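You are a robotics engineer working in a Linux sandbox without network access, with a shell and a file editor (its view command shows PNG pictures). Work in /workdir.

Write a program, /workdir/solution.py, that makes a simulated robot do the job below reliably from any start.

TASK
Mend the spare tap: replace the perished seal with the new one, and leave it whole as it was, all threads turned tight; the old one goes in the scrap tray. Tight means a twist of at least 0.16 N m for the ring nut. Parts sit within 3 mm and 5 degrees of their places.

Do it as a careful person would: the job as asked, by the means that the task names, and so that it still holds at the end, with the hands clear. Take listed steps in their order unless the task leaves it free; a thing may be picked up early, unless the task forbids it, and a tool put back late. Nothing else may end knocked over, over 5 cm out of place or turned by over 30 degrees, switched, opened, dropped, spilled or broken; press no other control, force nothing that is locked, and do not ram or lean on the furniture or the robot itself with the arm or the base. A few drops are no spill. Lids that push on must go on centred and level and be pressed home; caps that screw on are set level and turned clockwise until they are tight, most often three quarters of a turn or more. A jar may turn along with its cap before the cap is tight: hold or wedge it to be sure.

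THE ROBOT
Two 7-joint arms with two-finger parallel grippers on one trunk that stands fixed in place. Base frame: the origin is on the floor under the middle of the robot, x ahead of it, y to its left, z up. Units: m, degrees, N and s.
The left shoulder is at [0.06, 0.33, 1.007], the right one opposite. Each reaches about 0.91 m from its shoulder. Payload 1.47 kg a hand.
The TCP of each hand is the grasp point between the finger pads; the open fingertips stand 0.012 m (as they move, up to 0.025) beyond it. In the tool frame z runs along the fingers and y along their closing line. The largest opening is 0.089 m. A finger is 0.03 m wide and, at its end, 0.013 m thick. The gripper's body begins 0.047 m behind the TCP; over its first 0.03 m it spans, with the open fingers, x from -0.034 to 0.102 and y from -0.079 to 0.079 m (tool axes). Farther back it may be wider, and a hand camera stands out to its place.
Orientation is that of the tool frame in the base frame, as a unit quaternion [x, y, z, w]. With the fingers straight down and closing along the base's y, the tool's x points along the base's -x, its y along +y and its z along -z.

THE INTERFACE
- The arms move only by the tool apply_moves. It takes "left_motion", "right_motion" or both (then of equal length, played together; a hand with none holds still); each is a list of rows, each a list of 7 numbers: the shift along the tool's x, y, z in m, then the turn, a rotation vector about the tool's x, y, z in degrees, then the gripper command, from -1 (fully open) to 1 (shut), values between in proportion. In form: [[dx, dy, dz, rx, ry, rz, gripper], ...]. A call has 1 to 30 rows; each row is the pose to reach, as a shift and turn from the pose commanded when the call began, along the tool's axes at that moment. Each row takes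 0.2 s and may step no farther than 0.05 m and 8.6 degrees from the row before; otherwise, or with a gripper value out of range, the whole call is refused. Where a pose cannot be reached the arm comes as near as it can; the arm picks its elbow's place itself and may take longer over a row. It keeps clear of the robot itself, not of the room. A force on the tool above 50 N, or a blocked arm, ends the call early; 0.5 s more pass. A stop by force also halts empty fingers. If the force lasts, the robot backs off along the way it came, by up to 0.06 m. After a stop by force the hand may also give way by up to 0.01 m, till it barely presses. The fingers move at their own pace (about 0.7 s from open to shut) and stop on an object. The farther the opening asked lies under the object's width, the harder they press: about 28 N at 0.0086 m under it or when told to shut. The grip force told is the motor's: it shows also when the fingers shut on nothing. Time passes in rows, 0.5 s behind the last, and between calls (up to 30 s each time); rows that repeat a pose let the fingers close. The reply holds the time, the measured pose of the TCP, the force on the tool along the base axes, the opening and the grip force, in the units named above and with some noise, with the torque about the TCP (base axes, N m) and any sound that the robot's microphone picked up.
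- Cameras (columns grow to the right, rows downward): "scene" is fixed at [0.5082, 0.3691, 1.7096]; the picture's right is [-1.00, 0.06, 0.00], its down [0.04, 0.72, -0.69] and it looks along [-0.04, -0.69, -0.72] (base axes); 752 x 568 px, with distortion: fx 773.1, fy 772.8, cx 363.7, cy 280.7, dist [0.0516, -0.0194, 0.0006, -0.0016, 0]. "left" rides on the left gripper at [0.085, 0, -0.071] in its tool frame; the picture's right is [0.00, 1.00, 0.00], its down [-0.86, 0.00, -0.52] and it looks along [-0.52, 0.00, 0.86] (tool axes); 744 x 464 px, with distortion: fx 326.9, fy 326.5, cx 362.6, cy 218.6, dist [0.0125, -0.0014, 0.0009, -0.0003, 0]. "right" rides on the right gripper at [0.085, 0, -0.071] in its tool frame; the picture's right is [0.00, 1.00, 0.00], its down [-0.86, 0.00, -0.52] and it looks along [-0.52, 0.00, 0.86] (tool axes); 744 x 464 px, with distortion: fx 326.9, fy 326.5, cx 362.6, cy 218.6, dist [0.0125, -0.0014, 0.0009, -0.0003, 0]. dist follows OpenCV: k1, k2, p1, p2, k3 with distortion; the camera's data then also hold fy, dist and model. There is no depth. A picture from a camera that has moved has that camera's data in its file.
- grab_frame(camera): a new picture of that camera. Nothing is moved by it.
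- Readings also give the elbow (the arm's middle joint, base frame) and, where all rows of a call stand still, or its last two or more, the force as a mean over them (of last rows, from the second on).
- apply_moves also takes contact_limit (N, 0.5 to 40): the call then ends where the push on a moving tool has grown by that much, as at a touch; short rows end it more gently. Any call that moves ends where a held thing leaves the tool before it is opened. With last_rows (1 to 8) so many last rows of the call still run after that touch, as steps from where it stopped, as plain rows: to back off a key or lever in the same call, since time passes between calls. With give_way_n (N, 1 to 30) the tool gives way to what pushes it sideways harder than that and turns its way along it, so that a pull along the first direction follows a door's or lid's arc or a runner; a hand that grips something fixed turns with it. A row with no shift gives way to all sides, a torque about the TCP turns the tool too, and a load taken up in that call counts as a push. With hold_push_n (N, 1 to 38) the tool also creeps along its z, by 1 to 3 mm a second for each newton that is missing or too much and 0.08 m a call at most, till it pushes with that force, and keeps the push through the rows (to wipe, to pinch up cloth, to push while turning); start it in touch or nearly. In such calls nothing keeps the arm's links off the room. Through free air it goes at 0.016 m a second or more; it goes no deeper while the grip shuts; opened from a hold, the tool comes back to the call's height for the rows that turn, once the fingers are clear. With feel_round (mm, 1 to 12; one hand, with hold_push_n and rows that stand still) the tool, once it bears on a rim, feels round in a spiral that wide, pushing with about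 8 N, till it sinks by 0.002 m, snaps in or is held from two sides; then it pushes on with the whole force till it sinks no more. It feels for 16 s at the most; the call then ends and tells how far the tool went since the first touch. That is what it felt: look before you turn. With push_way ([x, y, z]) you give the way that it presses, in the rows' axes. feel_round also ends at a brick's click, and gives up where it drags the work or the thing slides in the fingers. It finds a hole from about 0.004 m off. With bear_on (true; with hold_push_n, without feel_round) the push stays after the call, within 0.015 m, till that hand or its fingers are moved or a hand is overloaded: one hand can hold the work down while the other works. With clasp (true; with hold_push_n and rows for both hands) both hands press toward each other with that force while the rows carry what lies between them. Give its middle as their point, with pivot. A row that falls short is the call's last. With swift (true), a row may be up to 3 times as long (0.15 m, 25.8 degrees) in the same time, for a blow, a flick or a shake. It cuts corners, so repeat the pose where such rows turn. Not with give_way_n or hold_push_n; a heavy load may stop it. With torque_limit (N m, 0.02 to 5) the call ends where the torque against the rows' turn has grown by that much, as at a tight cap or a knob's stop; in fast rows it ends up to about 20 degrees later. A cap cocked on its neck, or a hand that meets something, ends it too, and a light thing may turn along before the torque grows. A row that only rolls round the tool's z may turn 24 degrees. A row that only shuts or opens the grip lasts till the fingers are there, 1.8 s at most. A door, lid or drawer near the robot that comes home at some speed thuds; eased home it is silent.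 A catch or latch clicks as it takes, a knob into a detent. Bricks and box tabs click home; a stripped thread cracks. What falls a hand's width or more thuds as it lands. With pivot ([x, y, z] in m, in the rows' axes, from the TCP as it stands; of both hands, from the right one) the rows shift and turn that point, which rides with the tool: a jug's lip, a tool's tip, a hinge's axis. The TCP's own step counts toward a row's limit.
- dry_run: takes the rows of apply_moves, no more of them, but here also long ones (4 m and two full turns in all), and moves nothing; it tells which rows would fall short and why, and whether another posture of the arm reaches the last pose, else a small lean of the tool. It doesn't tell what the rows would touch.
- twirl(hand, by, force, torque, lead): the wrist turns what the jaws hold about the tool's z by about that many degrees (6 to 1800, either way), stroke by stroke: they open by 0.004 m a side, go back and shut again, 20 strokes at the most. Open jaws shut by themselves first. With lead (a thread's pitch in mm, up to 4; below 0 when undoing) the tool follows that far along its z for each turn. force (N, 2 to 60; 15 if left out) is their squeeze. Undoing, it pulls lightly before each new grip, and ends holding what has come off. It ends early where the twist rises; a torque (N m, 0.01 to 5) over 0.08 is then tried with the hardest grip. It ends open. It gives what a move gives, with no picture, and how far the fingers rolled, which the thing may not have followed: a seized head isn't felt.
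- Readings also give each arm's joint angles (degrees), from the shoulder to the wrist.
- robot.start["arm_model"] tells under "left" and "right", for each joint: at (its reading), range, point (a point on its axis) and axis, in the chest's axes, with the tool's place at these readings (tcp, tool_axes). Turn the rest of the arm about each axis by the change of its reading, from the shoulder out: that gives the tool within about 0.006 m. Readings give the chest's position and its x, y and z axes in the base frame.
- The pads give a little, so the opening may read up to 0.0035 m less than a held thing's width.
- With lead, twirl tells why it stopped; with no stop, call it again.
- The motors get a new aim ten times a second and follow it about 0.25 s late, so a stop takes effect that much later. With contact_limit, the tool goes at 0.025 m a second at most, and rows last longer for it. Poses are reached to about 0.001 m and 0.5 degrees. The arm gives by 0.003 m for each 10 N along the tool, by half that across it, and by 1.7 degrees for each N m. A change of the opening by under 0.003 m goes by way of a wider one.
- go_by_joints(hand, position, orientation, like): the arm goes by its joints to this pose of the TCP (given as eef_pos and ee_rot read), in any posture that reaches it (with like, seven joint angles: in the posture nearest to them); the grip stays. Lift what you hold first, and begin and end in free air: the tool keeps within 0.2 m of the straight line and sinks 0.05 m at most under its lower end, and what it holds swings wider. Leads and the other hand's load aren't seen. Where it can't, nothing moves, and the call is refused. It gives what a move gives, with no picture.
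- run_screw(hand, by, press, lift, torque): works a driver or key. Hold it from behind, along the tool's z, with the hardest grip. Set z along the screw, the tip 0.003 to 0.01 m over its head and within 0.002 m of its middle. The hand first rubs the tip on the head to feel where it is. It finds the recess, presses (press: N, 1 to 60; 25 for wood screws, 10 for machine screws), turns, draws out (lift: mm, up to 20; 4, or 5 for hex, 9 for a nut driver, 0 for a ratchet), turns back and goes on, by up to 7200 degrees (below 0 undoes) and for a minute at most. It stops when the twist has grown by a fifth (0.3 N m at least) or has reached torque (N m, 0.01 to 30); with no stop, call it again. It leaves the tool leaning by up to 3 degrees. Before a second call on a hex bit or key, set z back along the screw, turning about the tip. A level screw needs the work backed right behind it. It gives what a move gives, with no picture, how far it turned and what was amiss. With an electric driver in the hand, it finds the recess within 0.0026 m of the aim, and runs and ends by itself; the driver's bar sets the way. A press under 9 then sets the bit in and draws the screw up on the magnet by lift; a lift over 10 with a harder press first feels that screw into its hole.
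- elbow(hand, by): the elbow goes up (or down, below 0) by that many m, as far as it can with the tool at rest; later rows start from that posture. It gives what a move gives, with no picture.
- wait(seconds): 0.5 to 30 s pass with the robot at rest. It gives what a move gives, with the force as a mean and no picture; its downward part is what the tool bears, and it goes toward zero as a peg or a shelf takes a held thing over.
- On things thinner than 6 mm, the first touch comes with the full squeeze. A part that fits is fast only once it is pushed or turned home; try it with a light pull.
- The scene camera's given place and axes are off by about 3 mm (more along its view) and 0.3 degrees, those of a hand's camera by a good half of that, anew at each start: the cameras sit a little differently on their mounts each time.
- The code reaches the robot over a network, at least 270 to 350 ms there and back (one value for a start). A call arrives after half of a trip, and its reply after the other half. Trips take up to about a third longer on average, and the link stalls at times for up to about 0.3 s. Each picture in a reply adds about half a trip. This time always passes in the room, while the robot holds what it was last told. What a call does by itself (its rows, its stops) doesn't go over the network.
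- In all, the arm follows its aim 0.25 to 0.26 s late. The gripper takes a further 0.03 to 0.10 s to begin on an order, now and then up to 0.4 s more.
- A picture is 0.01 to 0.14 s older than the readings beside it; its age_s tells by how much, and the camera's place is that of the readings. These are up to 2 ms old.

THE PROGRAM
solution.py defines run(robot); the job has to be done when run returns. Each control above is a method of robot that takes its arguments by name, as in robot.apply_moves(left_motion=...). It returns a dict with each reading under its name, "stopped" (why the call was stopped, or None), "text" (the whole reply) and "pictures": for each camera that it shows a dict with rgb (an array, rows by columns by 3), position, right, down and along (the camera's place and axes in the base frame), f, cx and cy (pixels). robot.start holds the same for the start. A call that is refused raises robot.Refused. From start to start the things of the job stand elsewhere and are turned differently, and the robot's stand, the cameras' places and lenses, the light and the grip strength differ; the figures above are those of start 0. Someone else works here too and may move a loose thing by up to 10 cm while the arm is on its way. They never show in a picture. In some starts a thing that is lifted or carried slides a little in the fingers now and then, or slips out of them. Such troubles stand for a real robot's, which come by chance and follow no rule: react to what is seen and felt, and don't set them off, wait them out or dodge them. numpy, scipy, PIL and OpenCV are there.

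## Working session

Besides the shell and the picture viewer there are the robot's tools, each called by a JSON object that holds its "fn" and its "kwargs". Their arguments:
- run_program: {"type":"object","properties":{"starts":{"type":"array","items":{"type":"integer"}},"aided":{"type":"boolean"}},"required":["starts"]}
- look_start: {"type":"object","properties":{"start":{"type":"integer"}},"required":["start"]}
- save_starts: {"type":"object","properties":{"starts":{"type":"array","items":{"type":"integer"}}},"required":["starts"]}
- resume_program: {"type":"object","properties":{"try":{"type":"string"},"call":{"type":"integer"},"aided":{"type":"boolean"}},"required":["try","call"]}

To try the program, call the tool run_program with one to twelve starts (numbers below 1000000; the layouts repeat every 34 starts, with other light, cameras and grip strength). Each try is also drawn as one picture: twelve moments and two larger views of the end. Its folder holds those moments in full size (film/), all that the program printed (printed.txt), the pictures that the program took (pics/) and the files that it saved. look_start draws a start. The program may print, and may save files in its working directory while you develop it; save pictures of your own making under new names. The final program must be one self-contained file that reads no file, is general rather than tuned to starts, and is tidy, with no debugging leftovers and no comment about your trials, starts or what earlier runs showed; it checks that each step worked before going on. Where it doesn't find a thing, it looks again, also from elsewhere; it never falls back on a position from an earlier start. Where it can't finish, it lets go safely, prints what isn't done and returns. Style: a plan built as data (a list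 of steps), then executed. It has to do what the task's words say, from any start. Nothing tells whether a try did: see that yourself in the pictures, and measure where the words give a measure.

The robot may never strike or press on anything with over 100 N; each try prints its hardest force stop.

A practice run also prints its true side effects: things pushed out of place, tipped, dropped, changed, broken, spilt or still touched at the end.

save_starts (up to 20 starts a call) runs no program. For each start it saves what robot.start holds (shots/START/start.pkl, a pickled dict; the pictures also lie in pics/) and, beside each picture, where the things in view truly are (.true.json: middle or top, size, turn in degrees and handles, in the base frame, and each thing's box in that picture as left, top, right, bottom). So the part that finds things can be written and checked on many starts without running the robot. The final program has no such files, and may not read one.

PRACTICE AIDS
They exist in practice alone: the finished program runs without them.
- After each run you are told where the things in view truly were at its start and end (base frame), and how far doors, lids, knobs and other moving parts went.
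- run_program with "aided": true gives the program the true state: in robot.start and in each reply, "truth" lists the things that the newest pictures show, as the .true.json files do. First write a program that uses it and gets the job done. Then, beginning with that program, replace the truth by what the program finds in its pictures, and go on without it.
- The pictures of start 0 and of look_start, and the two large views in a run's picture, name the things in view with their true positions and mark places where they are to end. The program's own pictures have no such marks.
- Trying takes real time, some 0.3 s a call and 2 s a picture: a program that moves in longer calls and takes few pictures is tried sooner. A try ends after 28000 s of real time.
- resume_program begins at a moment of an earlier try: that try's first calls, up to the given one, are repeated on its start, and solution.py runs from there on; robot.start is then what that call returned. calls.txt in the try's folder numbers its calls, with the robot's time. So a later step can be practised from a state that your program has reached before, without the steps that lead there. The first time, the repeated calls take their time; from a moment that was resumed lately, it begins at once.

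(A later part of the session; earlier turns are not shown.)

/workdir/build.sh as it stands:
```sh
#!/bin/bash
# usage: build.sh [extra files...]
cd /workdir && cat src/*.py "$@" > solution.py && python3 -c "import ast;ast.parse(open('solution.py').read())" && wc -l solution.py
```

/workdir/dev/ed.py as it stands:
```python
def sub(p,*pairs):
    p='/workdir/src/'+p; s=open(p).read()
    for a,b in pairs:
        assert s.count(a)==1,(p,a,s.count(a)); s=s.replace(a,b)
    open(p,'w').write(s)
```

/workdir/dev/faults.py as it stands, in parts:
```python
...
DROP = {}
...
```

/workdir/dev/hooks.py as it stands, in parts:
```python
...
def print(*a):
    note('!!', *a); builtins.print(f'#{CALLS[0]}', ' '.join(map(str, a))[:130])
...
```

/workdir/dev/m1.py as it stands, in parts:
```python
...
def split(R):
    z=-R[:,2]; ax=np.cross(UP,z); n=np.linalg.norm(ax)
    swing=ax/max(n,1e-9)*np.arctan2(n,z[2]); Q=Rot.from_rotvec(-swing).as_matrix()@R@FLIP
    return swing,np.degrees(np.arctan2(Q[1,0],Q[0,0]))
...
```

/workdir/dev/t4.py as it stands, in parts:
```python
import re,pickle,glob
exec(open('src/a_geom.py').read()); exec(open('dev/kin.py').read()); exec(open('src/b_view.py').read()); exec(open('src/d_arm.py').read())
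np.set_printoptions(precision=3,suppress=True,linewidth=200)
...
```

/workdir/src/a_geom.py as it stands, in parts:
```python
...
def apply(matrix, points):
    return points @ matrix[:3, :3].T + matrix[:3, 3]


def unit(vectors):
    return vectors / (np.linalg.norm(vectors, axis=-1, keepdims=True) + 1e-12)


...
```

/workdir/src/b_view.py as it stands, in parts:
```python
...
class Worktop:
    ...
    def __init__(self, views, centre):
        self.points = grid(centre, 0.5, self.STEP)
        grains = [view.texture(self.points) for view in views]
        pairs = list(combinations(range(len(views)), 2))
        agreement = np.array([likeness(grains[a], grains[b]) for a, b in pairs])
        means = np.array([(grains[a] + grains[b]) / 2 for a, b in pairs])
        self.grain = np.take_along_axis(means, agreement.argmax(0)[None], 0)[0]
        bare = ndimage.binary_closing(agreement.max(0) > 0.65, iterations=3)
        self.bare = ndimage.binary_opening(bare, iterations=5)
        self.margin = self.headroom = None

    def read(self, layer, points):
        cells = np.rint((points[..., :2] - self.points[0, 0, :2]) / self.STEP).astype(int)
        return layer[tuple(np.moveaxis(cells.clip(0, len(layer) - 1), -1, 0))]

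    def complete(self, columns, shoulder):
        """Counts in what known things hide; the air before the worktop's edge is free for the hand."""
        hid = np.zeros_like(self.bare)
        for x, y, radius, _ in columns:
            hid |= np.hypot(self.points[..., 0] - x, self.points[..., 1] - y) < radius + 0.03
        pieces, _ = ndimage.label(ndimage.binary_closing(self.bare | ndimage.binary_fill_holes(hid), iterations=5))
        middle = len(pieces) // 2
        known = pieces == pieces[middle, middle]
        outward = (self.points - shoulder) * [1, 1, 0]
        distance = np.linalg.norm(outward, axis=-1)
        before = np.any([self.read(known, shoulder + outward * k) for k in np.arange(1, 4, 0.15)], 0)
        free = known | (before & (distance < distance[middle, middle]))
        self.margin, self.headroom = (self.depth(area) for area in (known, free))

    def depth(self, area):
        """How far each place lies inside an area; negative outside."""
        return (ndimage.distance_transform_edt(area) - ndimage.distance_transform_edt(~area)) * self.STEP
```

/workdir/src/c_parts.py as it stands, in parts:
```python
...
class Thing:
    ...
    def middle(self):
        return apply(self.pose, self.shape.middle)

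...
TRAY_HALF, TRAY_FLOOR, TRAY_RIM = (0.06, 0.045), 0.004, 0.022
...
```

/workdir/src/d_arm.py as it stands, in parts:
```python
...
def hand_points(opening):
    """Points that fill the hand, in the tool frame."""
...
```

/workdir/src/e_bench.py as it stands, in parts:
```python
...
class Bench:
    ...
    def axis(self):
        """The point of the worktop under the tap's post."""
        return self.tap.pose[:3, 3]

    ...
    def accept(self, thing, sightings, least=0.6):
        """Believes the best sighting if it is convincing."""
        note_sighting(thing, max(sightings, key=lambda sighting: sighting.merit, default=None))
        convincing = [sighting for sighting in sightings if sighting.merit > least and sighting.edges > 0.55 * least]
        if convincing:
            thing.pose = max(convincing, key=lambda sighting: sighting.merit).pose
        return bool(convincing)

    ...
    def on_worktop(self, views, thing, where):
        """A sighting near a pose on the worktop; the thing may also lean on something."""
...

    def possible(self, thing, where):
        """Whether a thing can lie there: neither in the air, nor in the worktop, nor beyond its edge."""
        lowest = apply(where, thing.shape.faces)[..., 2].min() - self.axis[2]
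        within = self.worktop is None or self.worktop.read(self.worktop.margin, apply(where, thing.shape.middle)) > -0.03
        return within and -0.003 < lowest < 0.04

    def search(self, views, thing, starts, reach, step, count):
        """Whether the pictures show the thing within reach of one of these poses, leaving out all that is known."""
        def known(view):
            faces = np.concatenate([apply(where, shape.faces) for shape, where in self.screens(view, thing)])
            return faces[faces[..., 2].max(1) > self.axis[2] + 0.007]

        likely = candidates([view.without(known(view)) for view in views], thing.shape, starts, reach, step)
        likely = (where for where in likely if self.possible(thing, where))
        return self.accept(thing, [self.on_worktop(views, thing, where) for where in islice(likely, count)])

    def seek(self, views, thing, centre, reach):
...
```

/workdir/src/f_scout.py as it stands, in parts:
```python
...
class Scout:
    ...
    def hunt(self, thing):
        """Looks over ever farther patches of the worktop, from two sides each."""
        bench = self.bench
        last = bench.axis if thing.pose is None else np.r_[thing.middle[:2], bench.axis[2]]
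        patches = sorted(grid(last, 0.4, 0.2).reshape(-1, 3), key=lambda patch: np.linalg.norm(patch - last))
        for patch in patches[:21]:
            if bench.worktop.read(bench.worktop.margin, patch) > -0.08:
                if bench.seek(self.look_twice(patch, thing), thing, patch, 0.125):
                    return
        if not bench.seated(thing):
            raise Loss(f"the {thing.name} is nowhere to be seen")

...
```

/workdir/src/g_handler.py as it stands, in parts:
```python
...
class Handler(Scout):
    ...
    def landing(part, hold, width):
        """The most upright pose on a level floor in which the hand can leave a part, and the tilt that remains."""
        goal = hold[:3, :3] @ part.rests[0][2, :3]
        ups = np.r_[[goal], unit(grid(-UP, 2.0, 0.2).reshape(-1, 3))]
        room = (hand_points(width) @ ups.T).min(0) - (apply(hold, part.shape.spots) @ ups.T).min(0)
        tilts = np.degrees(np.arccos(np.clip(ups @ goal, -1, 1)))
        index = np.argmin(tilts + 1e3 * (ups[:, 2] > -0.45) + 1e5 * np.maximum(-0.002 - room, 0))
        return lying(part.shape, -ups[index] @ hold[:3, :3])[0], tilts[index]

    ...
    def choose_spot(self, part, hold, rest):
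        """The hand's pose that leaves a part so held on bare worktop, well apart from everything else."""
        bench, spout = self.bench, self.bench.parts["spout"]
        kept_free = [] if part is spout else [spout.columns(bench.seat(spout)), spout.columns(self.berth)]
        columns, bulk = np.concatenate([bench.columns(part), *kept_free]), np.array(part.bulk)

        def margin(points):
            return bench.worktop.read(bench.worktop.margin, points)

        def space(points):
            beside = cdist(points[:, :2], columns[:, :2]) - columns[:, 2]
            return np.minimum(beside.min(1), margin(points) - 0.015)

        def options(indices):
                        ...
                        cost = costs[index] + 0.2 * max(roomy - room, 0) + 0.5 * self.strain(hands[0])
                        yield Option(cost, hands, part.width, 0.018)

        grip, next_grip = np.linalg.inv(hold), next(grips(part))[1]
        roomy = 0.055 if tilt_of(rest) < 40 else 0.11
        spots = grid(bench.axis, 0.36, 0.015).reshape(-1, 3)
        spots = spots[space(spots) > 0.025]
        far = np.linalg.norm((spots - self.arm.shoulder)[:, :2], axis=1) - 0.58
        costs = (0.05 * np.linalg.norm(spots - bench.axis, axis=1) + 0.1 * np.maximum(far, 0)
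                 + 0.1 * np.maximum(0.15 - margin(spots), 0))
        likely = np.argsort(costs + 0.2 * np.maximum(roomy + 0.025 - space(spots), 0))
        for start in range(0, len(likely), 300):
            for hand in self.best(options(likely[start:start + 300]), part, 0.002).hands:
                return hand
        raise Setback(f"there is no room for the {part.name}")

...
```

View /tmp/m0.png

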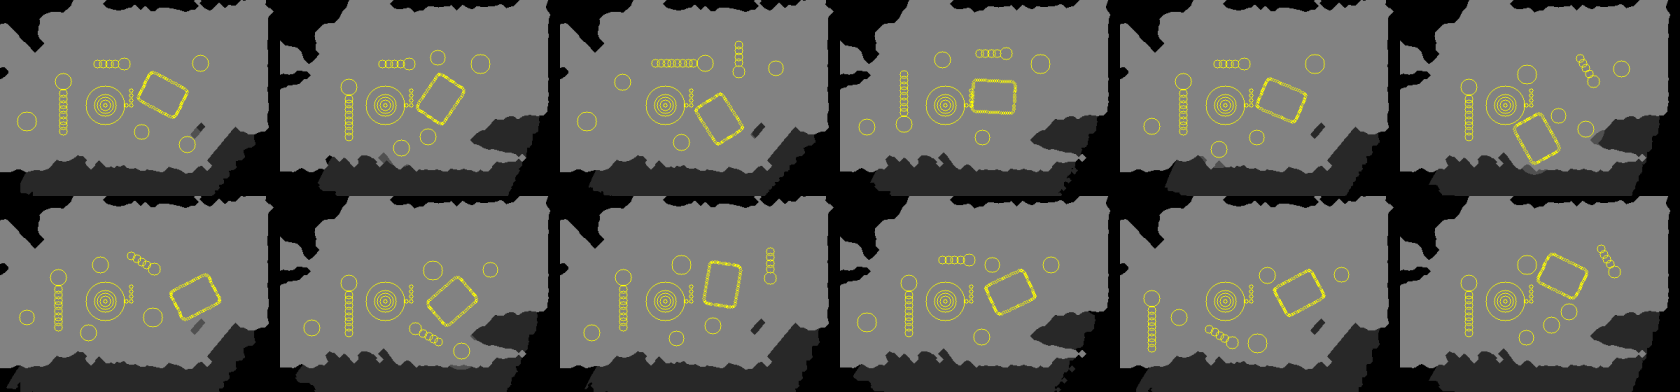

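```bash
cd /workdir && cat dev/mock.py && cat dev/fall.py | head -60 && ls runs
```

```text
"""planner test: the real Job with a fake arm and no perception, on a real worktop map moved to each layout"""
import sys,json,pickle,time,glob
exec(open('/workdir/dev/off.py').read()); VERBOSE[0]=False
def note_sighting(*a): pass
class R:
    Refused=KeyError
    def __init__(s,st): s.start=st
def layout(s):
    th={}
    for c in ['scene','left','right']:
        for t in json.load(open(f'/workdir/shots/{s}/pics/000_{c}.true.json'))['things']: th[t['name']]=t
    return th
def real_map(run):
    import os; f=f'/workdir/dev/maps/map_{run}.npy'
    if not os.path.exists(f): np.save(f,bench_at(shots(run),8,True).worktop.margin>0)
    return np.load(f)
class Fake(Arm):
    def send(s,rows,**o):
        j=s.job; a=s.aim; s.calls+=1
        for r in rows:
            h=a@nudge(np.array(r))
            if 'contact_limit' in o and j.held and h[2,3]<a[2,3]:
                P=h@j.hold; near=np.hypot(*(P[:2,3]-j.bench.axis[:2]))<.02
                floor=.9+j.held.seat+THREAD_LENGTH*(j.held.name=='ring nut') if near else .9+P[2,3]-apply(P,j.held.shape.faces)[...,2].min()
                if P[2,3]<floor-.0005: s.aim=raised(h,floor-P[2,3]); s.snapped=True; return True
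            s.aim=h; s.rows+=1; s.q=s.follow(s.q,h); L=s.linkage(s.q); e=s.hand_sign*(s.shoulder-L[2][3])[1]
            if s.q[5]<s.q6[0]: s.q6=(round(s.q[5]),s.step[1],round(np.linalg.norm(swing_and_yaw(h)[0])))
            if e>s.eo[0]: s.eo=(round(float(e),3),s.step)
            if (s.q<s.model['range'][:,0]).any() or (s.q>s.model['range'][:,1]).any(): s.lim.add((str(s.step),int(np.argmax(np.maximum(s.model['range'][:,0]-s.q,s.q-s.model['range'][:,1])))+1))
            if j.bench.worktop is None: continue
            wall=((L[2][3:]-j.bench.axis)@s.right).max()
            if wall>s.wall[0]: s.wall=(round(float(wall),3),s.step[1],'j%d'%(4+((L[2][3:]-j.bench.axis)@s.right).argmax()),'l%d'%np.linalg.norm(swing_and_yaw(h)[0]),'held' if j.held else '')
            if not s.reaches(h): s.far+=1
            c=np.maximum(*j.gaps(apply(h,hand_points(j.width if j.held else round(j.width+.014,3))),j.held or s.target)).min()
            if c<s.worst[0]: s.worst=(round(float(c),3),s.step)
        return False
    def set_opening(s,o): s.op=o
    def reading(s,n): return s.q if n=='joint angles' else Arm.reading(s,n)
    def change_posture(s,t,like): s.q=np.array(like); s.aim=t; s.tucks+=1
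    def look(s):
        v=type('V',(),{})(); v.hand=s.aim; v.pose=s.aim@s.camera; v.opening=s.opening; return v
    opening=property(lambda s:s.job.width if s.op==0 else s.op)
    measured=property(lambda s:s.aim if hasattr(s,'aim') else Arm.measured.fget(s))
def setup(s,run='017_start67'):
    st=pickle.load(open(f'/workdir/shots/{s}/start.pkl','rb')); th=layout(s); j=Job(R(st)); b=j.bench
    T=np.r_[th['perished seal']['centre'][:2],.9]; rot=45 if T[1]>0 else 0
    j.arm=a=Fake(R(st),'left' if rot else 'right'); a.job=j; a.rows=a.far=a.calls=0; a.worst=(1,''); a.wall=(0,''); a.op=.089; a.right=heading(rot-90)
    a.tucks=0; a.q6=(180,); a.eo=(0,''); a.lim=set(); a.step='survey'; a.target=None; azimuth=a.azimuth(T)
    src=open('/workdir/src/h_job.py').read(); import textwrap
    exec(textwrap.dedent(src[src.index('        arm.unfold('):src.index('        arm.mount, level')]),dict(globals(),arm=a,stand=T,azimuth=azimuth,views=[],self=j))
    b.tap.pose=upright(T,90+rot); b.tray.pose=upright(np.r_[th['scrap']['top'][:2],.9],th['scrap']['yaw'])
    b.parts['spout'].yaw=90+rot; b.parts['handle'].yaw=180+rot
    for p in b.parts.values(): p.pose=b.seat(p)
    b.parts['new seal'].pose=upright(np.r_[th['new seal']['centre'][:2],.9])
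    w=b.worktop=Worktop.__new__(Worktop); w.points=grid(T,.5,.002); w.bare=real_map('017_start58' if rot else run); w.complete(b.columns(),a.shoulder)
    b.sight_post=lambda *x:None; b.in_fingers=lambda *x:False; b.confirm=lambda *x:True; b.sight_heading=lambda *x:True
    j.unscrew=lambda p:None; j.screw_on=lambda p:True
    return j,a,b,th
def mock(s,run):
    j,a,b,th=setup(s,run); log=[]; best=j.best
    def logged(options,but,*x):
        o=best(options,but,*x)
        if o.hands and but and but.name=='old seal' and not a.calls==j.__dict__.get('lc'): j.lc=a.calls; sw=swing_and_yaw(o.hands[0])[0]; np.linalg.norm(sw)>1 and log.append('l%d@%d'%(np.linalg.norm(sw),wrap(bearing(o.hands[0][:3,2])-a.azimuth(o.hands[0][:3,3]))))
        if o.room<.006: log.append((a.step[0][:4],but and but.name,round(o.room*1000) if o.hands else None))
        return o
    j.best=logged; t0=time.time(); snap=None
    j.keep_berth()
    for words,step,*n in PLAN[1:]:
        a.step=(step.__name__,n); a.target=b.parts[n[0]] if n else None
        try: step(j,*(b.parts[x] for x in n))
        except Setback as e: print('  FAIL',a.step,repr(e)); break
        if words=='take the spout off': snap=draw_map(b)
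    print(s,'rows',a.rows,'far',a.far,'tucks',a.tucks,'elbow',a.eo[0],'q6',a.q6,'wall',a.wall,a.lim or '','worst',a.worst if a.worst[0]<.003 else '','t %.1f'%(time.time()-t0),log,flush=True)
    return cv2.resize((draw_map(b) if snap is None else snap)[100:380,100:500],None,fx=.7,fy=.7,interpolation=cv2.INTER_AREA)
if __name__=='__main__':
    ss=[int(x) for x in sys.argv[1:]] or range(34)
    sheet([mock(s,['017_start100','017_start67'][s%2]) for s in ss],6,f'/tmp/m{ss[0]}.png')
"""planner test for fallen parts"""
exec(open('/workdir/dev/mock.py').read().split("if __name__")[0])
def settle_down(p,rng):
    up=p.pose[2,:3]; ang=[np.degrees(np.arccos(np.clip(up@r[2,:3],-1,1))) for r in p.rests]
    if p.round:
        t=np.degrees(np.arccos(np.clip(up[2],-1,1))); k=0 if t<50 else (1 if t>135 else 2) if p.name=='shroud' else 0
    else:
        ang=np.array(ang[:4]); ang[0]+=5; k=int(np.argmin(ang))
    r=p.rests[k]; A=p.pose[:3,:3]@r[:3,:3].T
    if p.round and k==2: yaw=bearing(p.pose[:3,2])-bearing(r[:3,2])
    else: yaw=np.degrees(np.arctan2(A[1,0]-A[0,1],A[0,0]+A[1,1]))
    m=p.middle
    if k: yaw+=rng.normal()*(50 if p.name=='handle' else 10); m=m+rng.normal(size=3)*.015
    p.pose=upright(np.r_[m[:2],.9],yaw)@r
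    return k
def trial(name,seed):
    rng=np.random.default_rng(seed); s=int(rng.integers(34)); j,a,b,th=setup(s,['017_start100','017_start67'][s%2]); j.keep_berth()
    order=['handle','shroud','ring nut','slip ring','spout']
    for n in order[:order.index(name)] if name in order else order:
        q=b.parts[n]; hold=np.linalg.inv(min(grips(q),key=lambda g:g[0])[1]); q.pose=j.choose_spot(q,hold,q.rests[0])@hold
    p=b.parts[name]; hold=np.linalg.inv(next(grips(p))[1]); goal=(j.choose_spot(p,hold,p.rests[0])@hold)[:3,3]
    cols=b.columns(p)
    while True:
        k=int(rng.integers(len(p.rests))); c=b.axis+rng.random()*(goal-b.axis)+rng.normal(size=3)*.06; c[2]=.9
        P=upright(c,rng.random()*360)@p.rests[k]; pts=apply(P,p.shape.spots)
        gap=np.maximum(cdist(pts[:,:2],cols[:,:2])-cols[:,2],pts[:,2:]-cols[:,3]).min()
        if gap>0 and b.worktop.read(b.worktop.margin,pts).min()>0: break
    p.pose=P; log=[]; a.unfold(tool(b.axis+[-.1,-.1,.28],a.azimuth(b.axis))); a.lim=set(); a.step=name; a.target=p; a.worst=(1,''); a.wall=(0,'')
    cg=j.choose_grip; best=j.best; last=[None]
    def logged(*x): last[0]=best(*x); return last[0]
    def grip(part):
        h=cg(part); log.append('g%d%s'%(round(1000*j.clearance(h,j.width+.009,part)),'m'*j.makeshift)); return h
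    j.choose_grip=grip
    def hunt(t): log.append('t%d>%d'%(tilt_of(t.pose),settle_down(t,rng)))
    j.hunt=hunt; res='ok'
    try: j.fetch(p)
    except Setback as e: res=str(e)
    bad=res!='ok' or a.worst[0]<-.004 or a.wall[0]>.305
    print('BAD' if bad else '   ',name,seed,'L',s,'rest',k,'at',((c-b.axis)[:2]*100).round(),'gap %d'%(gap*1000),*log,res,'worst',a.worst[0],*(('wall',a.wall[0],*a.wall[2:]) if a.wall[0]>.3 else ()),[x[1] for x in a.lim] or '',flush=True)
    return bad
if __name__=='__main__':
    n=sum(trial(sys.argv[1],i) for i in range(int(sys.argv[2]),int(sys.argv[3]))); print('bad',n)
002_start1
004_start34
005_start34
006_start34
007_start34
008_start34
009_start34
010_start34
011_start34
012_start41
012_start46
012_start58
012_start59
013_start35
014_start35
014_start44
014_start58
015_start35
015_start44
015_start67
016_start35
016_start44
016_start67
017_start100
017_start58
017_start67
018_start101
018_start108
018_start134
019_start139
019_start142
019_start160
020_start141
020_start143
021_start145
021_start147
022_start149
022_start150
023_start150
024_start150
025_start150
026_start150
027_start150
028_start150
029_start171
029_start172
030_start172
031_start172
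032_start172
033_start172
034_start172
035_start172
036_start172
037_start172
```

```bash
cd /workdir && grep -h "sight" runs/029_start172/log.txt | tail -40 | cut -c1-150; echo; for n in "shroud" "handle" "spout" "slip ring" "ring nut" "old seal" "new seal" "scrap tray"; do echo -n "$n: "; grep -h "sight $n" runs/01[7-9]*/log.txt runs/02[0-2]*/log.txt | python3 -c "
import sys,re,numpy as np
v=[]
for l in sys.stdin:
    m=re.findall(r'\[([^\]]*)\]',l)
    if len(m)<3: continue
    p=np.array(m[0].split(),float); s=np.array(m[1].split(),float); e=np.array(m[2].split(),float)
    if p[2]<.94 and s[3]>.6 and np.abs(e).max()<5: v.append(s[0])
print(len(v),np.percentile(v,[0,5,25,50,75]).round(2) if v else '')"; done
```

```text
   sight shroud [0.2669 0.1552 0.9305] t92 y89.9 [0.66 1.   0.84 1.06] err [-27.6 234.2 914.9] T180
   sight shroud [0.2755 0.1602 0.9307] t92 y87.2 [0.09 0.01 1.   0.04] err [-19.  239.9 915.1] T180
   sight shroud [0.2797 0.1715 0.9265] t80 y97.7 [0.4 1.  1.  0.8] err [-14.5 248.7 914.2] T180
   sight shroud [0.2842 0.1634 0.9265] t80 y97.6 [0.12 0.01 1.   0.05] err [ -9.9 240.7 914.2] T180
   sight shroud [0.2527 0.2908 0.9264] t90 y-63.2 [0.2 1.  1.  0.6] err [-12.5 376.8 911.4] T180
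   sight shroud [0.2702 0.0516 0.9264] t90 y77.5 [0.21 0.78 1.   0.52] err [-23.9 134.  911.4] T180
   sight shroud [0.5557 0.152  0.9262] t90 y89.1 [0.13 0.92 1.   0.5 ] err [261.2 231.3 911.2] T180
   sight shroud [ 0.3764 -0.0441  0.9266] t90 y-172.0 [0.08 0.78 0.99 0.39] err [ 99.5  19.5 911.6] T180
   sight shroud [ 0.2733 -0.254   0.9246] t82 y86.3 [0.3  0.66 1.   0.57] err [ -21.  -174.9  911.7] T180
   sight shroud [ 0.7593 -0.1527  0.9265] t90 y74.9 [0.08 0.94 1.   0.46] err [465.3 -69.6 911.5] T180
   sight shroud [ 0.393  -0.2706  0.9269] t90 y20.1 [0.25 0.46 0.78 0.43] err [ 108.7 -177.1  911.9] T180
   sight shroud [0.2797 0.1735 0.9265] t80 y97.7 [0. 0. 0. 0.] err [-14.5 250.7 914.2] T180
   sight shroud [0.278  0.1832 0.9252] t75 y91.1 [0.35 1.   1.   0.75] err [-16.  262.2 914.3] T180
   sight shroud [0.2808 0.1921 0.925 ] t75 y89.8 [0.13 0.24 1.   0.2 ] err [-13.2 271.5 914. ] T180
   sight shroud [0.2775 0.1942 0.9242] t75 y91.5 [0.47 1.   1.   0.87] err [-16.5 273.2 913.3] T180
   sight shroud [0.2812 0.1889 0.9242] t75 y91.9 [0.18 0.   1.   0.07] err [-12.8 267.7 913.3] T180
   sight shroud [0.2784 0.0793 0.9233] t73 y90.5 [0.37 0.91 1.   0.73] err [-15.5 158.3 912.8] T180
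   sight shroud [0.2766 0.0762 0.9232] t73 y91.9 [0.14 0.28 1.   0.24] err [-17.3 154.9 912.7] T180
   sight shroud [ 0.275  -0.0662  0.9296] t81 y89.5 [0.38 0.7  1.   0.66] err [-19.3  12.8 917. ] T180
   sight shroud [ 0.2786 -0.0583  0.9296] t81 y87.6 [0.2  0.02 1.   0.09] err [-15.7  21.3 917.1] T180
   sight shroud [0.2662 0.01   0.9272] t90 y-90.8 [0.28 0.32 1.   0.41] err [  2.7  88.8 912.2] T180
   sight shroud [0.2602 0.1326 0.9367] t101 y-89.1 [0.42 0.9  1.   0.78] err [ -3.6 211.4 918.7] T180
   sight shroud [0.2606 0.1324 0.9362] t101 y-88.9 [0.41 0.9  1.   0.77] err [ -3.2 211.3 918.1] T180
   sight shroud [0.2589 0.1407 0.9361] t101 y-88.0 [0.03 0.15 1.   0.06] err [ -4.9 219.8 918. ] T180
   sight shroud [0.2848 0.1147 0.9247] t73 y92.3 [0.43 0.53 1.   0.64] err [ -9.1 193.5 914.2] T180
   sight shroud [0.2879 0.1091 0.9248] t73 y90.9 [0.11 0.03 1.   0.06] err [ -6.  188.2 914.2] T180
   sight shroud [0.2835 0.1187 0.9288] t81 y97.4 [0.3  0.93 1.   0.67] err [-10.7 196.  916.3] T180
   sight shroud [ 0.2755 -0.0205  0.9274] t80 y90.4 [0.32 0.64 1.   0.58] err [-18.8  58.5 915.2] T180
   sight shroud [0.3471 0.0369 0.9266] t90 y-115.1 [0.1  0.97 0.9  0.49] err [ 82.1 109.3 911.6] T180
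   sight shroud [0.5136 0.0008 0.9262] t90 y-92.8 [0.1  0.63 1.   0.36] err [250.1  79.  911.2] T180
   sight shroud [ 0.2744 -0.3172  0.9265] t81 y91.1 [0.35 0.69 1.   0.62] err [ -19.9 -238.2  914. ] T180
   sight shroud [ 0.2863 -0.3121  0.9266] t81 y86.2 [0.18 0.42 1.   0.34] err [  -8.  -231.8  914. ] T180
   sight shroud [ 0.2768 -0.4012  0.9243] t76 y91.3 [0.44 0.96 1.   0.83] err [ -17.2 -322.2  913. ] T180
   sight shroud [ 0.2821 -0.3956  0.9246] t76 y88.9 [0.17 0.15 1.   0.16] err [ -11.9 -315.9  913.3] T180
   sight shroud [ 0.2666 -0.4861  0.9266] t90 y90.3 [0.29 0.93 0.92 0.66] err [ -27.9 -407.2  911.6] T180
   sight shroud [ 0.2675 -0.2154  0.9278] t92 y90.1 [0.31 0.52 1.   0.52] err [ -27.  -136.4  912.3] T180
   sight shroud [ 0.37   -0.4479  0.9269] t90 y8.0 [0.15 0.72 1.   0.44] err [  88.8 -353.6  911.9] T180
   sight shroud [ 0.5519 -0.5931  0.9235] t73 y178.8 [0.42 0.98 1.   0.81] err [ 272.9 -529.   913. ] T180
   sight shroud [ 0.5448 -0.597   0.9235] t73 y178.9 [0.35 1.   1.   0.75] err [ 265.8 -532.8  913. ] T180
   sight shroud [ 0.5549 -0.5991  0.9236] t73 y179.1 [0.19 1.   1.   0.59] err [ 275.9 -535.   913. ] T180

shroud: 50 [0.43 0.56 0.6  0.64 0.66]
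handle: 61 [0.4  0.5  0.63 0.68 0.71]
spout: 28 [0.34 0.44 0.55 0.57 0.59]
slip ring: 26 [0.67 0.69 0.79 0.82 0.83]
ring nut: 20 [0.71 0.71 0.73 0.77 0.8 ]
old seal: 19 [0.46 0.47 0.53 0.55 0.6 ]
new seal: 28 [0.74 0.74 0.76 0.78 0.81]
scrap tray: 34 [0.58 0.6  0.62 0.7  0.77]
```

```bash
cd /workdir && python3 - <<'EOF'
exec(open('dev/ed.py').read())
sub('b_view.py',
("        self.margin = self.headroom = None\n","        self.margin = self.headroom = self.brink = None\n"),
("        self.margin, self.headroom = (self.depth(area) for area in (known, free))\n",
 "        before_edge = ndimage.binary_opening(free & ~known, iterations=10)\n        self.margin, self.headroom, self.brink = (self.depth(area) for area in (known, free, ~before_edge))\n"))
sub('e_bench.py',
('''    def possible(self, thing, where):
        """Whether a thing can lie there: neither in the air, nor in the worktop, nor beyond its edge."""
        lowest = apply(where, thing.shape.faces)[..., 2].min() - self.axis[2]
        within = self.worktop is None or self.worktop.read(self.worktop.margin, apply(where, thing.shape.middle)) > -0.03
        return within and -0.003 < lowest < 0.04
''','''    def margin(self, points):
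        """How far points lie inside the worktop, as far as that is known."""
        return np.inf if self.worktop is None else self.worktop.read(self.worktop.margin, points)

    def possible(self, thing, where):
        """Whether a thing can lie there: neither in the air, nor in the worktop, nor beyond its edge."""
        lowest = apply(where, thing.shape.faces)[..., 2].min() - self.axis[2]
        return self.margin(apply(where, thing.shape.middle)) > -0.03 and -0.003 < lowest < 0.04
'''),
('''        return self.accept(thing, [self.on_worktop(views, thing, where) for where in islice(likely, count)])
''','''        sightings = [self.on_worktop(views, thing, where) for where in islice(likely, count)]
        # The worktop's bright border looks much like a bright part, so a match there has to be a sharp one.
        return self.accept(thing, [each for each in sightings
                                   if each.edges > 0.52 or self.margin(apply(each.pose, thing.shape.middle)) > 0.015])
'''))
sub('f_scout.py',("bench.worktop.read(bench.worktop.margin, patch) > -0.08","bench.margin(patch) > -0.08"))
sub('g_handler.py',
('''        room = (hand_points(width) @ ups.T)''','''        if part.round:      # let go halfway between standing and lying, it would topple right over
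            halfway = (ups @ goal > -0.05) & (ups @ goal < 0.77)
            ups[halfway] = unit(unit(ups - np.outer(ups @ goal, goal)) - 0.05 * goal)[halfway]
        room = (hand_points(width) @ ups.T)'''),
('''        index = np.argmin(tilts + 1e3 * (ups[:, 2] > -0.45) + 1e5 * np.maximum(-0.002 - room, 0))
''','''        awkward = 10 * abs(ups[:, 1]) + 5 * ups[:, 2] + 1e3 * (ups[:, 2] > -0.45)
        index = np.argmin(tilts + awkward + 1e5 * np.maximum(-0.002 - room, 0))
'''),
('''        def margin(points):
            return bench.worktop.read(bench.worktop.margin, points)

''',''),
("np.minimum(beside.min(1), margin(points) - 0.015)","np.minimum(beside.min(1), bench.margin(points) - 0.015)"),
('''        costs = (0.05 * np.linalg.norm(spots - bench.axis, axis=1) + 0.1 * np.maximum(far, 0)
                 + 0.1 * np.maximum(0.15 - margin(spots), 0))
''','''        exposed = (0.26 if part.snaps else 0.16) - bench.worktop.read(bench.worktop.brink, spots)
        costs = (0.05 * np.linalg.norm(spots - bench.axis, axis=1)
                 + 0.1 * np.maximum([far, exposed, 0.12 - bench.margin(spots)], 0).sum(0))
'''))
EOF
export OMP_NUM_THREADS=1 OPENBLAS_NUM_THREADS=1; cat dev/off.py | head -40; (python3 dev/mock.py 0 1 2 3 4 5 > /tmp/ma.txt 2>&1 &) ; python3 dev/mock.py 6 7 8 9 10 24 > /tmp/mb.txt 2>&1; sleep 20; cat /tmp/ma.txt /tmp/mb.txt
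```

```text
"""offline helpers for runs made with the new hooks"""
exec(open('/workdir/dev/vz.py').read())
import time
VERBOSE=[True]
def note(*a): VERBOSE[0] and print(*a)
def note_sighting(t,s): s is not None and note('  sight',t.name,s.pose[:3,3],round(tilt_of(s.pose)),round(bearing(s.pose[:3,0]),1),np.round([s.edges,s.colour,s.visible,s.merit],2))
def note_post(b,shift,s): note('  post',shift*1e3,s.edges)
def note_hold(*a): pass
def note_aim(*a): pass
def view_at(S,i):
    v=view_of(S[i],S[6]['mount']); v.opening=S[i]['op']; return v
def bench_at(S,i,worktop=False):
    b=Bench(); s=S[i]
    for t in b.tap,b.tray,*b.parts.values(): t.pose=s['poses'].get(t.name)
    for n,y in s['yaws'].items(): b.parts[n].yaw=y
    if worktop:
        b0=bench_at(S,6); b.worktop=Worktop([view_at(S,k) for k in range(6)],b0.axis); b.worktop.complete(b0.columns(),np.array([.06,.33 if s['camera']=='left' else -.33,1.007]))
    return b
def draw_map(b):
    w=b.worktop; T=w.points[250,250]
    im=np.repeat((w.bare*50+(w.margin>0)*40+(w.headroom>0)*40).astype(np.uint8)[...,None],3,2).copy()
    for x,y,r,t in b.columns(): cv2.circle(im,(int((y-T[1]+.5)/.002),int((x-T[0]+.5)/.002)),int(r/.002),(255,255,0),1)
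    return im[::-1,::-1]
import re, functools
@functools.lru_cache(None)
def bias(run):
    S=shots(run); A=[];Y=[]; last=None
    for l in open(f'/workdir/runs/{run}/log.txt').read().split('\n'):
        m=re.match(r'\d+ \[\d+\] \d+ \w* \[([^\]]*)\]',l)
        if m: last=np.array(m[1].split(),float)
        m=re.match(r'\d+ pic (\d+)',l)
        if m:
            s=S[int(m[1])]; v=Lazy(s,np.eye(4),s['nominal']); A.append(np.c_[v.hand[:3,:3],np.eye(3)]); Y.append(v.given[:3,3]-last)
    x=np.linalg.lstsq(np.vstack(A),np.hstack(Y),rcond=None)[0]; return x[:3],x[3:]
def view_fixed(run,S,i):
    """a view of an older run, in the frame of the readings"""
    C,b=bias(run); v=view_at(S,i); v.given=pose(-b)@v.given; v.pose=pose(-b)@v.pose; N=S[i]['nominal'].copy(); N[:3,3]=C; v.hand=v.given@np.linalg.inv(N); return v
0 rows 1506 far 0 tucks 3 elbow 0.026 q6 (25, ['old seal'], 35) wall (0.225, ['shroud'], 'j7', 'l0', 'held')  worst (0.001, ('put_on', ['handle'])) t 26.4 ['l54@-52', 'l35@-30']
1 rows 1468 far 0 tucks 2 elbow 0.025 q6 (31, ['spout'], 40) wall (0.295, ['new seal'], 'j4', 'l0', '')  worst (0.001, ('put_on', ['handle'])) t 22.1 ['l55@-47', 'l35@-134']
2 rows 1497 far 0 tucks 3 elbow 0.031 q6 (30, ['old seal'], 55) wall (0.285, ['slip ring'], 'j7', 'l0', 'held')  worst (0.001, ('put_on', ['handle'])) t 28.6 ['l55@-39', 'l45@-63']
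3 rows 1427 far 0 tucks 4 elbow 0.028 q6 (24, ['old seal'], 25) wall (0.256, ['shroud'], 'j7', 'l0', 'held')  worst (0.001, ('put_on', ['handle'])) t 41.9 ['l55@-42', 'l25@-10']
4 rows 1449 far 0 tucks 5 elbow 0.034 q6 (36, ['old seal'], 45) wall (0.304, ['spout'], 'j4', 'l39', '')  worst (0.001, ('put_on', ['handle'])) t 42.6 ['l55@-51', 'l44@-46']
6 rows 1465 far 0 tucks 1 elbow 0.012 q6 (39, ['spout'], 40) wall (0.235, ['old seal'], 'j7', 'l10', '')  worst (0.001, ('put_on', ['handle'])) t 23.9 ['l54@-50', 'l25@-139']
7 rows 1418 far 0 tucks 2 elbow 0.025 q6 (31, ['old seal'], 29) wall (0.3, ['ring nut'], 'j7', 'l0', 'held')  worst (0.001, ('put_on', ['handle'])) t 18.0 ['l54@-53', 'l25@26']
8 rows 1482 far 0 tucks 1 elbow 0.009 q6 (46, ['old seal'], 55) wall (0.301, ['shroud'], 'j7', 'l0', 'held')  worst (0.001, ('put_on', ['handle'])) t 22.6 ['l55@-44', 'l24@-100']
9 rows 1423 far 0 tucks 5 elbow 0.028 q6 (26, ['old seal'], 25) wall (0.3, ['slip ring'], 'j7', 'l0', 'held')  worst (0.001, ('put_on', ['handle'])) t 35.8 ['l54@-50', 'l24@16']
10 rows 1499 far 0 tucks 2 elbow 0.028 q6 (25, ['old seal'], 33) wall (0.331, ['shroud'], 'j7', 'l0', 'held')  worst (0.001, ('put_on', ['handle'])) t 31.3 [('take', 'slip ring', 5), 'l55@-42', 'l25@23']
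24 rows 1450 far 0 tucks 5 elbow 0.024 q6 (47, ['old seal'], 55) wall (0.196, ['old seal'], 'j7', 'l45', 'held')  worst (0.001, ('put_on', ['handle'])) t 38.3 ['l54@48', 'l45@56']
```

```bash
cd /workdir && sleep 5; cat /tmp/ma.txt | tail -1; python3 -c "
import cv2,numpy as np
a=cv2.imread('/tmp/m0.png');b=cv2.imread('/tmp/m6.png');print(a.shape,b.shape);cv2.imwrite('/tmp/mm.png',np.vstack([a,b]))"
```

```text
5 rows 1443 far 0 tucks 4 elbow 0.023 q6 (28, ['spout'], 40) wall (0.33, ['slip ring'], 'j7', 'l0', 'held')  worst (0.001, ('put_on', ['handle'])) t 29.1 ['l55@-44', 'l35@-84']
(196, 1680, 3) (196, 1680, 3)
```

View /tmp/mm.png

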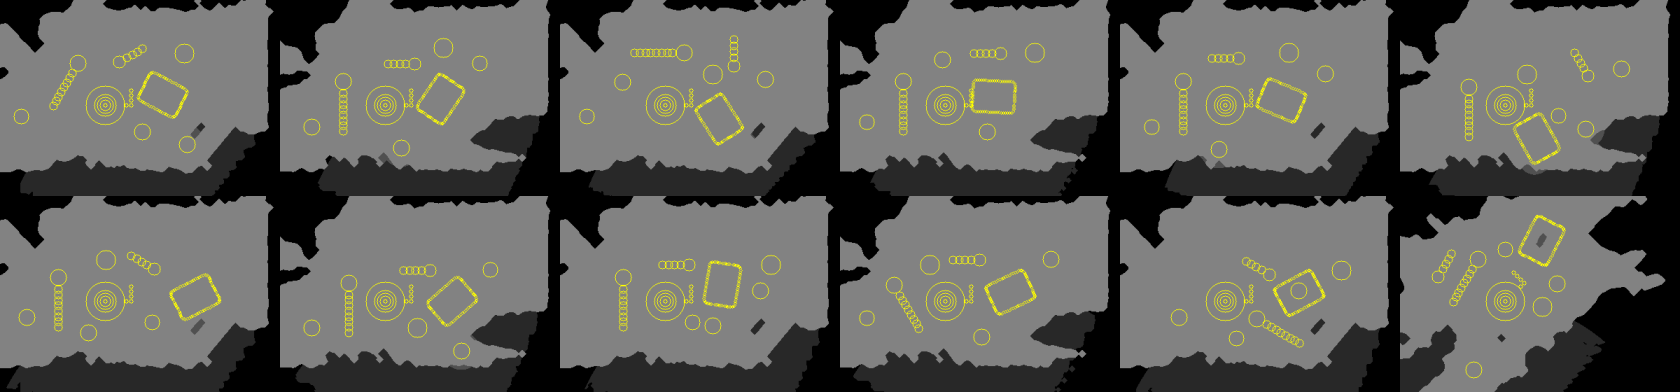

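```bash
cd /workdir && python3 - <<'EOF'
exec(open('dev/ed.py').read())
sub('g_handler.py',
('''        columns, bulk = np.concatenate([bench.columns(part), *kept_free]), np.array(part.bulk)
''','''        inside_tray = [np.r_[bench.tray.middle[:2], min(TRAY_HALF), 0]]
        columns, bulk = np.concatenate([bench.columns(part), inside_tray, *kept_free]), np.array(part.bulk)
'''))
EOF
export OMP_NUM_THREADS=1 OPENBLAS_NUM_THREADS=1; (python3 dev/fall.py shroud 0 10 > /tmp/fa.txt 2>&1 &) ; python3 dev/mock.py 10 11 12 13 > /tmp/mb.txt 2>&1; sleep 10; cat /tmp/fa.txt /tmp/mb.txt | cut -c1-220
```

```text
    shroud 0 L 28 rest 1 at [  6. -32.] gap 75 g17m t92>2 g24m t11>0 g15 ok worst 0.016 
BAD shroud 1 L 16 rest 1 at [ 11. -34.] gap 124 g29m t92>2 g18m t11>0 g31 ok worst 0.008 wall 0.314 j7 l20  
    shroud 2 L 28 rest 0 at [ 23. -34.] gap 107 g1 ok worst 0.009 
BAD shroud 3 L 27 rest 1 at [-6. 18.] gap 35 g6m t92>2 g22m t35>0 g29 ok worst 0.009 wall 0.314 j7 l11 held 
    shroud 4 L 24 rest 2 at [  6. -11.] gap 0 g5m t23>0 g15 ok worst 0.005 
BAD shroud 5 L 22 rest 1 at [ 5. 10.] gap 10 g-9m t92>2 g14m t23>0 g17 ok worst -0.01 wall 0.326 j6 l5 held 
    shroud 6 L 15 rest 1 at [-10.  -5.] gap 30 g22m t92>2 g40m t23>0 g16 ok worst 0.01 wall 0.302 j7 l11  
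10 rows 1497 far 0 tucks 2 elbow 0.028 q6 (25, ['old seal'], 33) wall (0.331, ['shroud'], 'j7', 'l0', 'held')  worst (0.001, ('put_on', ['handle'])) t 22.5 ['l55@-42', 'l24@23']
11 rows 1418 far 0 tucks 4 elbow 0.016 q6 (28, ['spout'], 40) wall (0.316, ['shroud'], 'j7', 'l0', 'held')  worst (0.001, ('put_on', ['handle'])) t 30.1 ['l55@-45', 'l45@-41']
12 rows 1467 far 0 tucks 3 elbow 0.022 q6 (31, ['old seal'], 25) wall (0.299, ['handle'], 'j7', 'l0', 'held')  worst (0.001, ('put_on', ['handle'])) t 36.6 ['l54@-57', 'l24@18']
13 rows 1486 far 0 tucks 4 elbow 0.027 q6 (23, ['old seal'], 25) wall (0.3, ['slip ring'], 'j7', 'l0', 'held')  worst (0.001, ('put_on', ['handle'])) t 48.4 ['l55@-42', 'l25@8']
```

```bash
cd /workdir && cat > dev/faultlist.py <<'EOF'
AIM = {}; DROP = {}; DRILL = {}
SKEW = {175: 0.002, 180: 0.0015}
AGAIN = {175: [('take the spout off', 'spout', 2)], 180: [('take the spout off', 'spout', 1)]}
EOF
./build.sh dev/hooks.py dev/faults.py && python3 -m pyflakes solution.py 2>&1 | head
```

```text
1874 solution.py
python3.13: No module named pyflakes
```

{"fn": "run_program", "kwargs": {"starts": [175,180,183], "aided": true}}

```text
start 175: the program ran to its end; ended at 999 s after 394 calls; force stops 0; side effects: none; picture: runs/038_start175/film.png
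truly, at the start (base frame, m): new seal middle [0.473, -0.29, 0.904], turned -177.0 degrees; swivel spout middle [0.54, 0.004, 1.0], turned -90.0 degrees; slip ring middle [0.54, -0.059, 1.014], turned -90.0 degrees; tap shroud middle [0.54, -0.06, 1.036], turned -90.0 degrees; tap handle middle [0.506, -0.06, 1.07], turned -90.0 degrees; perished seal middle [0.54, -0.06, 0.964], turned -90.0 degrees; scrap top [0.446, -0.149, 0.904], turned -151.0 degrees; scrap tray middle [0.446, -0.149, 0.911], turned -151.0 degrees
truly, at the end (base frame, m): new seal middle [0.54, -0.06, 0.964], turned -176.0 degrees; swivel spout middle [0.542, 0.004, 1.0], turned -91.0 degrees; slip ring middle [0.54, -0.059, 1.014], turned -135.0 degrees; tap shroud middle [0.54, -0.06, 1.036], turned -106.0 degrees; tap handle middle [0.506, -0.06, 1.07], turned -90.0 degrees; perished seal middle [0.446, -0.148, 0.908], turned -134.0 degrees; scrap top [0.447, -0.149, 0.904], turned -151.0 degrees; scrap tray middle [0.447, -0.149, 0.911], turned -151.0 degrees
truly, parts that move: kettle switch turns from 0 (shut) to 14 (open) degrees: 0 at the start, 0 to 0 on the way, 0 at the end; kettle lid turns from 0 (shut) to 82 (open) degrees: -0 at the start, -0 to -0 on the way, -0 at the end; kitchen scale tare button slides from 0 (shut) to 2 (open) mm: -0 at the start, -0 to -0 on the way, -0 at the end; right pan cupboard door turns from 0 (shut) to 108 (open) degrees: 0 at the start, 0 to 0 on the way, 0 at the end
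#394 The tap is mended.

start 180: the program ran to its end; ended at 998 s after 387 calls; force stops 0; side effects: none; picture: runs/038_start180/film.png
truly, at the start (base frame, m): new seal middle [0.545, 0.072, 0.904], turned -40.0 degrees; swivel spout middle [0.59, 0.004, 1.0], turned -90.0 degrees; slip ring middle [0.59, -0.059, 1.014], turned -90.0 degrees; tap shroud middle [0.59, -0.06, 1.036], turned -90.0 degrees; tap handle middle [0.556, -0.06, 1.07], turned -90.0 degrees; perished seal middle [0.59, -0.06, 0.964], turned -90.0 degrees; scrap top [0.615, -0.27, 0.904], turned -62.0 degrees
truly, at the end (base frame, m): new seal middle [0.59, -0.06, 0.964], turned -50.0 degrees; swivel spout middle [0.591, 0.003, 1.0], turned -92.0 degrees; slip ring middle [0.59, -0.06, 1.014], turned -106.0 degrees; tap shroud middle [0.59, -0.06, 1.036], turned -150.0 degrees; tap handle middle [0.556, -0.06, 1.07], turned -89.0 degrees; perished seal middle [0.612, -0.271, 0.908], turned -30.0 degrees; scrap top [0.615, -0.27, 0.904], turned -62.0 degrees; scrap tray middle [0.615, -0.27, 0.911], turned -62.0 degrees
truly, parts that move: kettle switch turns from 0 (shut) to 14 (open) degrees: 0 at the start, 0 to 0 on the way, 0 at the end; kettle lid turns from 0 (shut) to 82 (open) degrees: -0 at the start, -0 to -0 on the way, -0 at the end; kitchen scale tare button slides from 0 (shut) to 2 (open) mm: -0 at the start, -0 to -0 on the way, -0 at the end; left pan cupboard door turns from 0 (shut) to 108 (open) degrees: 0 at the start, 0 to 0 on the way, 0 at the end; right pan cupboard door turns from 0 (shut) to 108 (open) degrees: 0 at the start, 0 to 0 on the way, 0 at the end; middle cupboard drawer slides from 0 (shut) to 473 (open)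 mm: 0 at the start, 0 to 0 on the way, 0 at the end
#123 Setback (take the spout off): stopped in row 12 (right hand): the held thing left the tool; the commanded pose is now the measured
#172 Setback (again off spout): stopped in row 9 (right hand): the held thing left the tool; the commanded pose is now the measured one
#387 The tap is mended.

start 183: the program ran to its end; ended at 1005 s after 375 calls; force stops 0; side effects: none; picture: runs/038_start183/film.png
truly, at the start (base frame, m): new seal middle [0.43, -0.372, 0.904], turned 158.0 degrees; swivel spout middle [0.49, -0.046, 1.0], turned -90.0 degrees; slip ring middle [0.49, -0.109, 1.014], turned -90.0 degrees; tap shroud middle [0.49, -0.11, 1.036], turned -90.0 degrees; tap handle middle [0.456, -0.11, 1.07], turned -90.0 degrees; perished seal middle [0.49, -0.11, 0.964], turned -90.0 degrees; scrap top [0.561, -0.273, 0.904], turned -77.0 degrees; kitchen scale tare button middle [0.744, 0.085, 0.919], slid to -0.0 (shut 0.0, open 0.002); kettle lid middle [0.841, -0.136, 1.115], turned to -0.0 degrees (shut 0.0, open 82.0); scrap tray middle [0.561, -0.273, 0.911], turned -77.0 degrees
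truly, at the end (base frame, m): new seal middle [0.49, -0.11, 0.964], turned -179.0 degrees; swivel spout middle [0.491, -0.047, 1.0], turned -91.0 degrees; slip ring middle [0.489, -0.11, 1.014], turned -65.0 degrees; tap shroud middle [0.49, -0.11, 1.036], turned -46.0 degrees; tap handle middle [0.456, -0.11, 1.07], turned -90.0 degrees; perished seal middle [0.567, -0.274, 0.908], turned -61.0 degrees; scrap top [0.562, -0.275, 0.904], turned -77.0 degrees; scrap tray middle [0.562, -0.275, 0.911], turned -77.0 degrees
truly, parts that move: kitchen scale tare button slides from 0 (shut) to 2 (open) mm: -0 at the start, -0 to -0 on the way, -0 at the end; kettle lid turns from 0 (shut) to 82 (open) degrees: -0 at the start, -0 to -0 on the way, -0 at the end; kettle switch turns from 0 (shut) to 14 (open) degrees: 0 at the start, 0 to 0 on the way, 0 at the end; middle cupboard drawer slides from 0 (shut) to 473 (open) mm: 0 at the start, 0 to 0 on the way, 0 at the end
#345 Setback (see that the old seal is still in the tray): the old seal is not in the tray
#375 The tap is mended.
```

```bash
cd /workdir; cat dev/lg.sh; dev/lg.sh 038_start183 338 376 170 | cut -c1-170
```

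```text
#!/bin/bash
# lg.sh run from to [width] [filter]
awk -v a=$2 -v b=$3 '/^[0-9]+ /{n=$1} n>=a && n<=b' /workdir/runs/$1/log.txt | sed -E 's/ q \[[^]]*\]//; s/\([a-z]+ hand\): //; s/the force on the tool chang.*/F/; s/stopped in row/stop/; s/ T -?[0-9.]+ op/ op/; s/ +/ /g; s/\[ /[/g; s/ \]/]/g; s/^([0-9]+) \[[0-9]+\]/\1/; s/hardest press.*//' | awk '/^[0-9]+ pic/{printf "%s p%s", $1, $3; f=1; next} {if (f && $0 !~ /^ /) printf "\n"; f=0; print}' | grep -E "${5:-.}" | cut -c1-${4:-135}
338 p54 sight handle [0.4901 -0.11 1.0533] t0 y179.8 [0.52 0.94 1. 0.89] err [0.1 0.1 -0.2] T0
 heading off 0.018461321595623303
STEP see that the old seal is still in the tray 0
339 17 [0.5385 -0.2727 1.0862] y-0 l10 F [0.1 -0.1 -0.2] op 0.0524
340 p55 sight scrap tray [0.5621 -0.2723 0.9001] t0 y102.7 [0.82 0.96 1. 1.2] err [0.1 0.7 0.1] T0
341 p56 sight old seal [0.5635 -0.2753 0.9033] t0 y0.0 [0.47 0.3 0.64 0.6] err [4.5 -3.3 -0.7] T0
342 8 [0.4508 -0.2736 1.051] y-0 l40 F [-0.4 0.1 0.2] op 0.0524
343 p57
344 20 [0.5594 -0.2843 1.0863] y-90 l0 F [-0.4 0.2 0.3] op 0.0524
345 p58 sight old seal [0.5357 -0.2287 0.9209] t83 y13.3 [0.48 0.42 0.78 0.65] err [-24.2 47.1 13.4] T0
!! Setback (see that the old seal is still in the tray): the old seal is not in the tray
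STEP see that the old seal is still in the tray 1
346 1 [0.5593 -0.2843 1.0863] y-90 l0 F [-0. -0.1 0.3] op 0.0524
347 3 [0.5593 -0.2843 1.0863] y-90 l0 F [-0.2 0.1 -0.4] op 0.0524
348 p59 sight old seal [0.5394 -0.2365 0.923] t60 y14.3 [0.62 0.6 0.88 0.86] err [-20.3 38.9 17.] T0
349 0 hpol [0.5591 -0.2844 1.0856] y-90 l0 F [0.3 -0.9 0.5] op 0.0524
350 25 [0.5461 -0.2474 1.0151] y73 l23 F [0.2 -0.2 -0.1] op 0.0662
351 8 [0.5428 -0.2391 1.0132] y106 l28 F [-0.2 0.1 -0.2] op 0.0662
352 p60 sight old seal [0.5416 -0.2351 0.9232] t60 y15.3 [0.22 0.23 0.9 0.27] err [-18.1 40.3 17.2] T0
353 0 hpol [0.5434 -0.2393 1.013] y106 l28 F [0.2 0.8 0.4] op 0.0662
354 0 hpol [0.5439 -0.2386 1.0129] y106 l28 F [0.2 -0.1 -1.1] op 0.0662
355 30 [0.4428 -0.1777 1.1228] y-30 l40 F [0.1 -0.2 -0.] op 0.0662
356 p61
357 12 [0.5516 -0.2332 1.0855] y0 l0 F [0.2 0.1 0.2] op 0.0662
358 p62 sight old seal [0.5624 -0.2759 0.8985] t0 y0.0 [0.46 0.47 0.63 0.65] err [3.4 -3.9 -5.5] T0
359 8 [0.563 -0.2762 1.] y15 l0 F [0.3 -0.3 0.2] op 0.0662
360 p63 sight old seal [0.5628 -0.2747 0.8984] t0 y0.0 [0.49 0.54 0.62 0.7] err [3.8 -2.7 -5.6] T0
361 4 [0.5633 -0.2752 1.] y15 l0 F [-0. -0.1 0.] op 0.0662
362 2 [0.5631 -0.2752 0.9663] y15 l0 F [-1.1 0. -1.1] op 0.0662
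363 14 c [0.5633 -0.2753 0.9238] y15 l0 F [-0.1 -0.9 3.1] op 0.0662 stop 14 F
364 1 [0.5642 -0.2748 0.9275] y15 l1 F [0.1 0.3 4.9] op 0.0475
365 8 [0.5633 -0.2745 1.0045] y15 l0 F [0.2 -0.2 0.4] op 0.0475
366 p64 sight old seal [0.5576 -0.2761 0.9791] t0 y-0.0 [0.43 0.64 1. 0.69] err [-1.4 -0.1 -1.9] T0
 hold old seal [-4.4 0.1 -3.8] [-0. -0. -0.] False
367 4 [0.567 -0.2703 1.0022] y15 l1 F [0.3 -0.1 0.] op 0.0475
368 p65 sight scrap tray [0.5659 -0.274 0.9001] t0 y102.6 [0.55 0.9 0.79 0.91] err [3.9 1. 0.1] T0
369 4 [0.5714 -0.273 1.0022] y15 l1 F [0.1 0. -0.5] op 0.0475
370 3 [0.5709 -0.2713 0.9474] y15 l1 F [-0.9 0.4 -0.2] op 0.0475
371 9 c [0.5714 -0.2725 0.9276] y15 l1 F [-0.7 -0.2 0.5] op 0.0475 stop 7 F
372 1 [0.5725 -0.2729 0.9275] y15 l0 F [-0.4 0.2 0.] op 0.0618
373 6 [0.5726 -0.2723 1.0003] y15 l1 F [-0.2 0. 0.2] op 0.0618
374 p66 sight old seal [0.5671 -0.2739 0.9038] t0 y0.0 [0.64 0.69 0.88 0.92] err [0.1 0.1 -0.2] T0
STEP take the hand away 0
375 18 [0.3504 -0.1787 1.2203] y27 l0 F [-0.4 0.2 -0.1] op 0.0618
!! The tap is mended.
```

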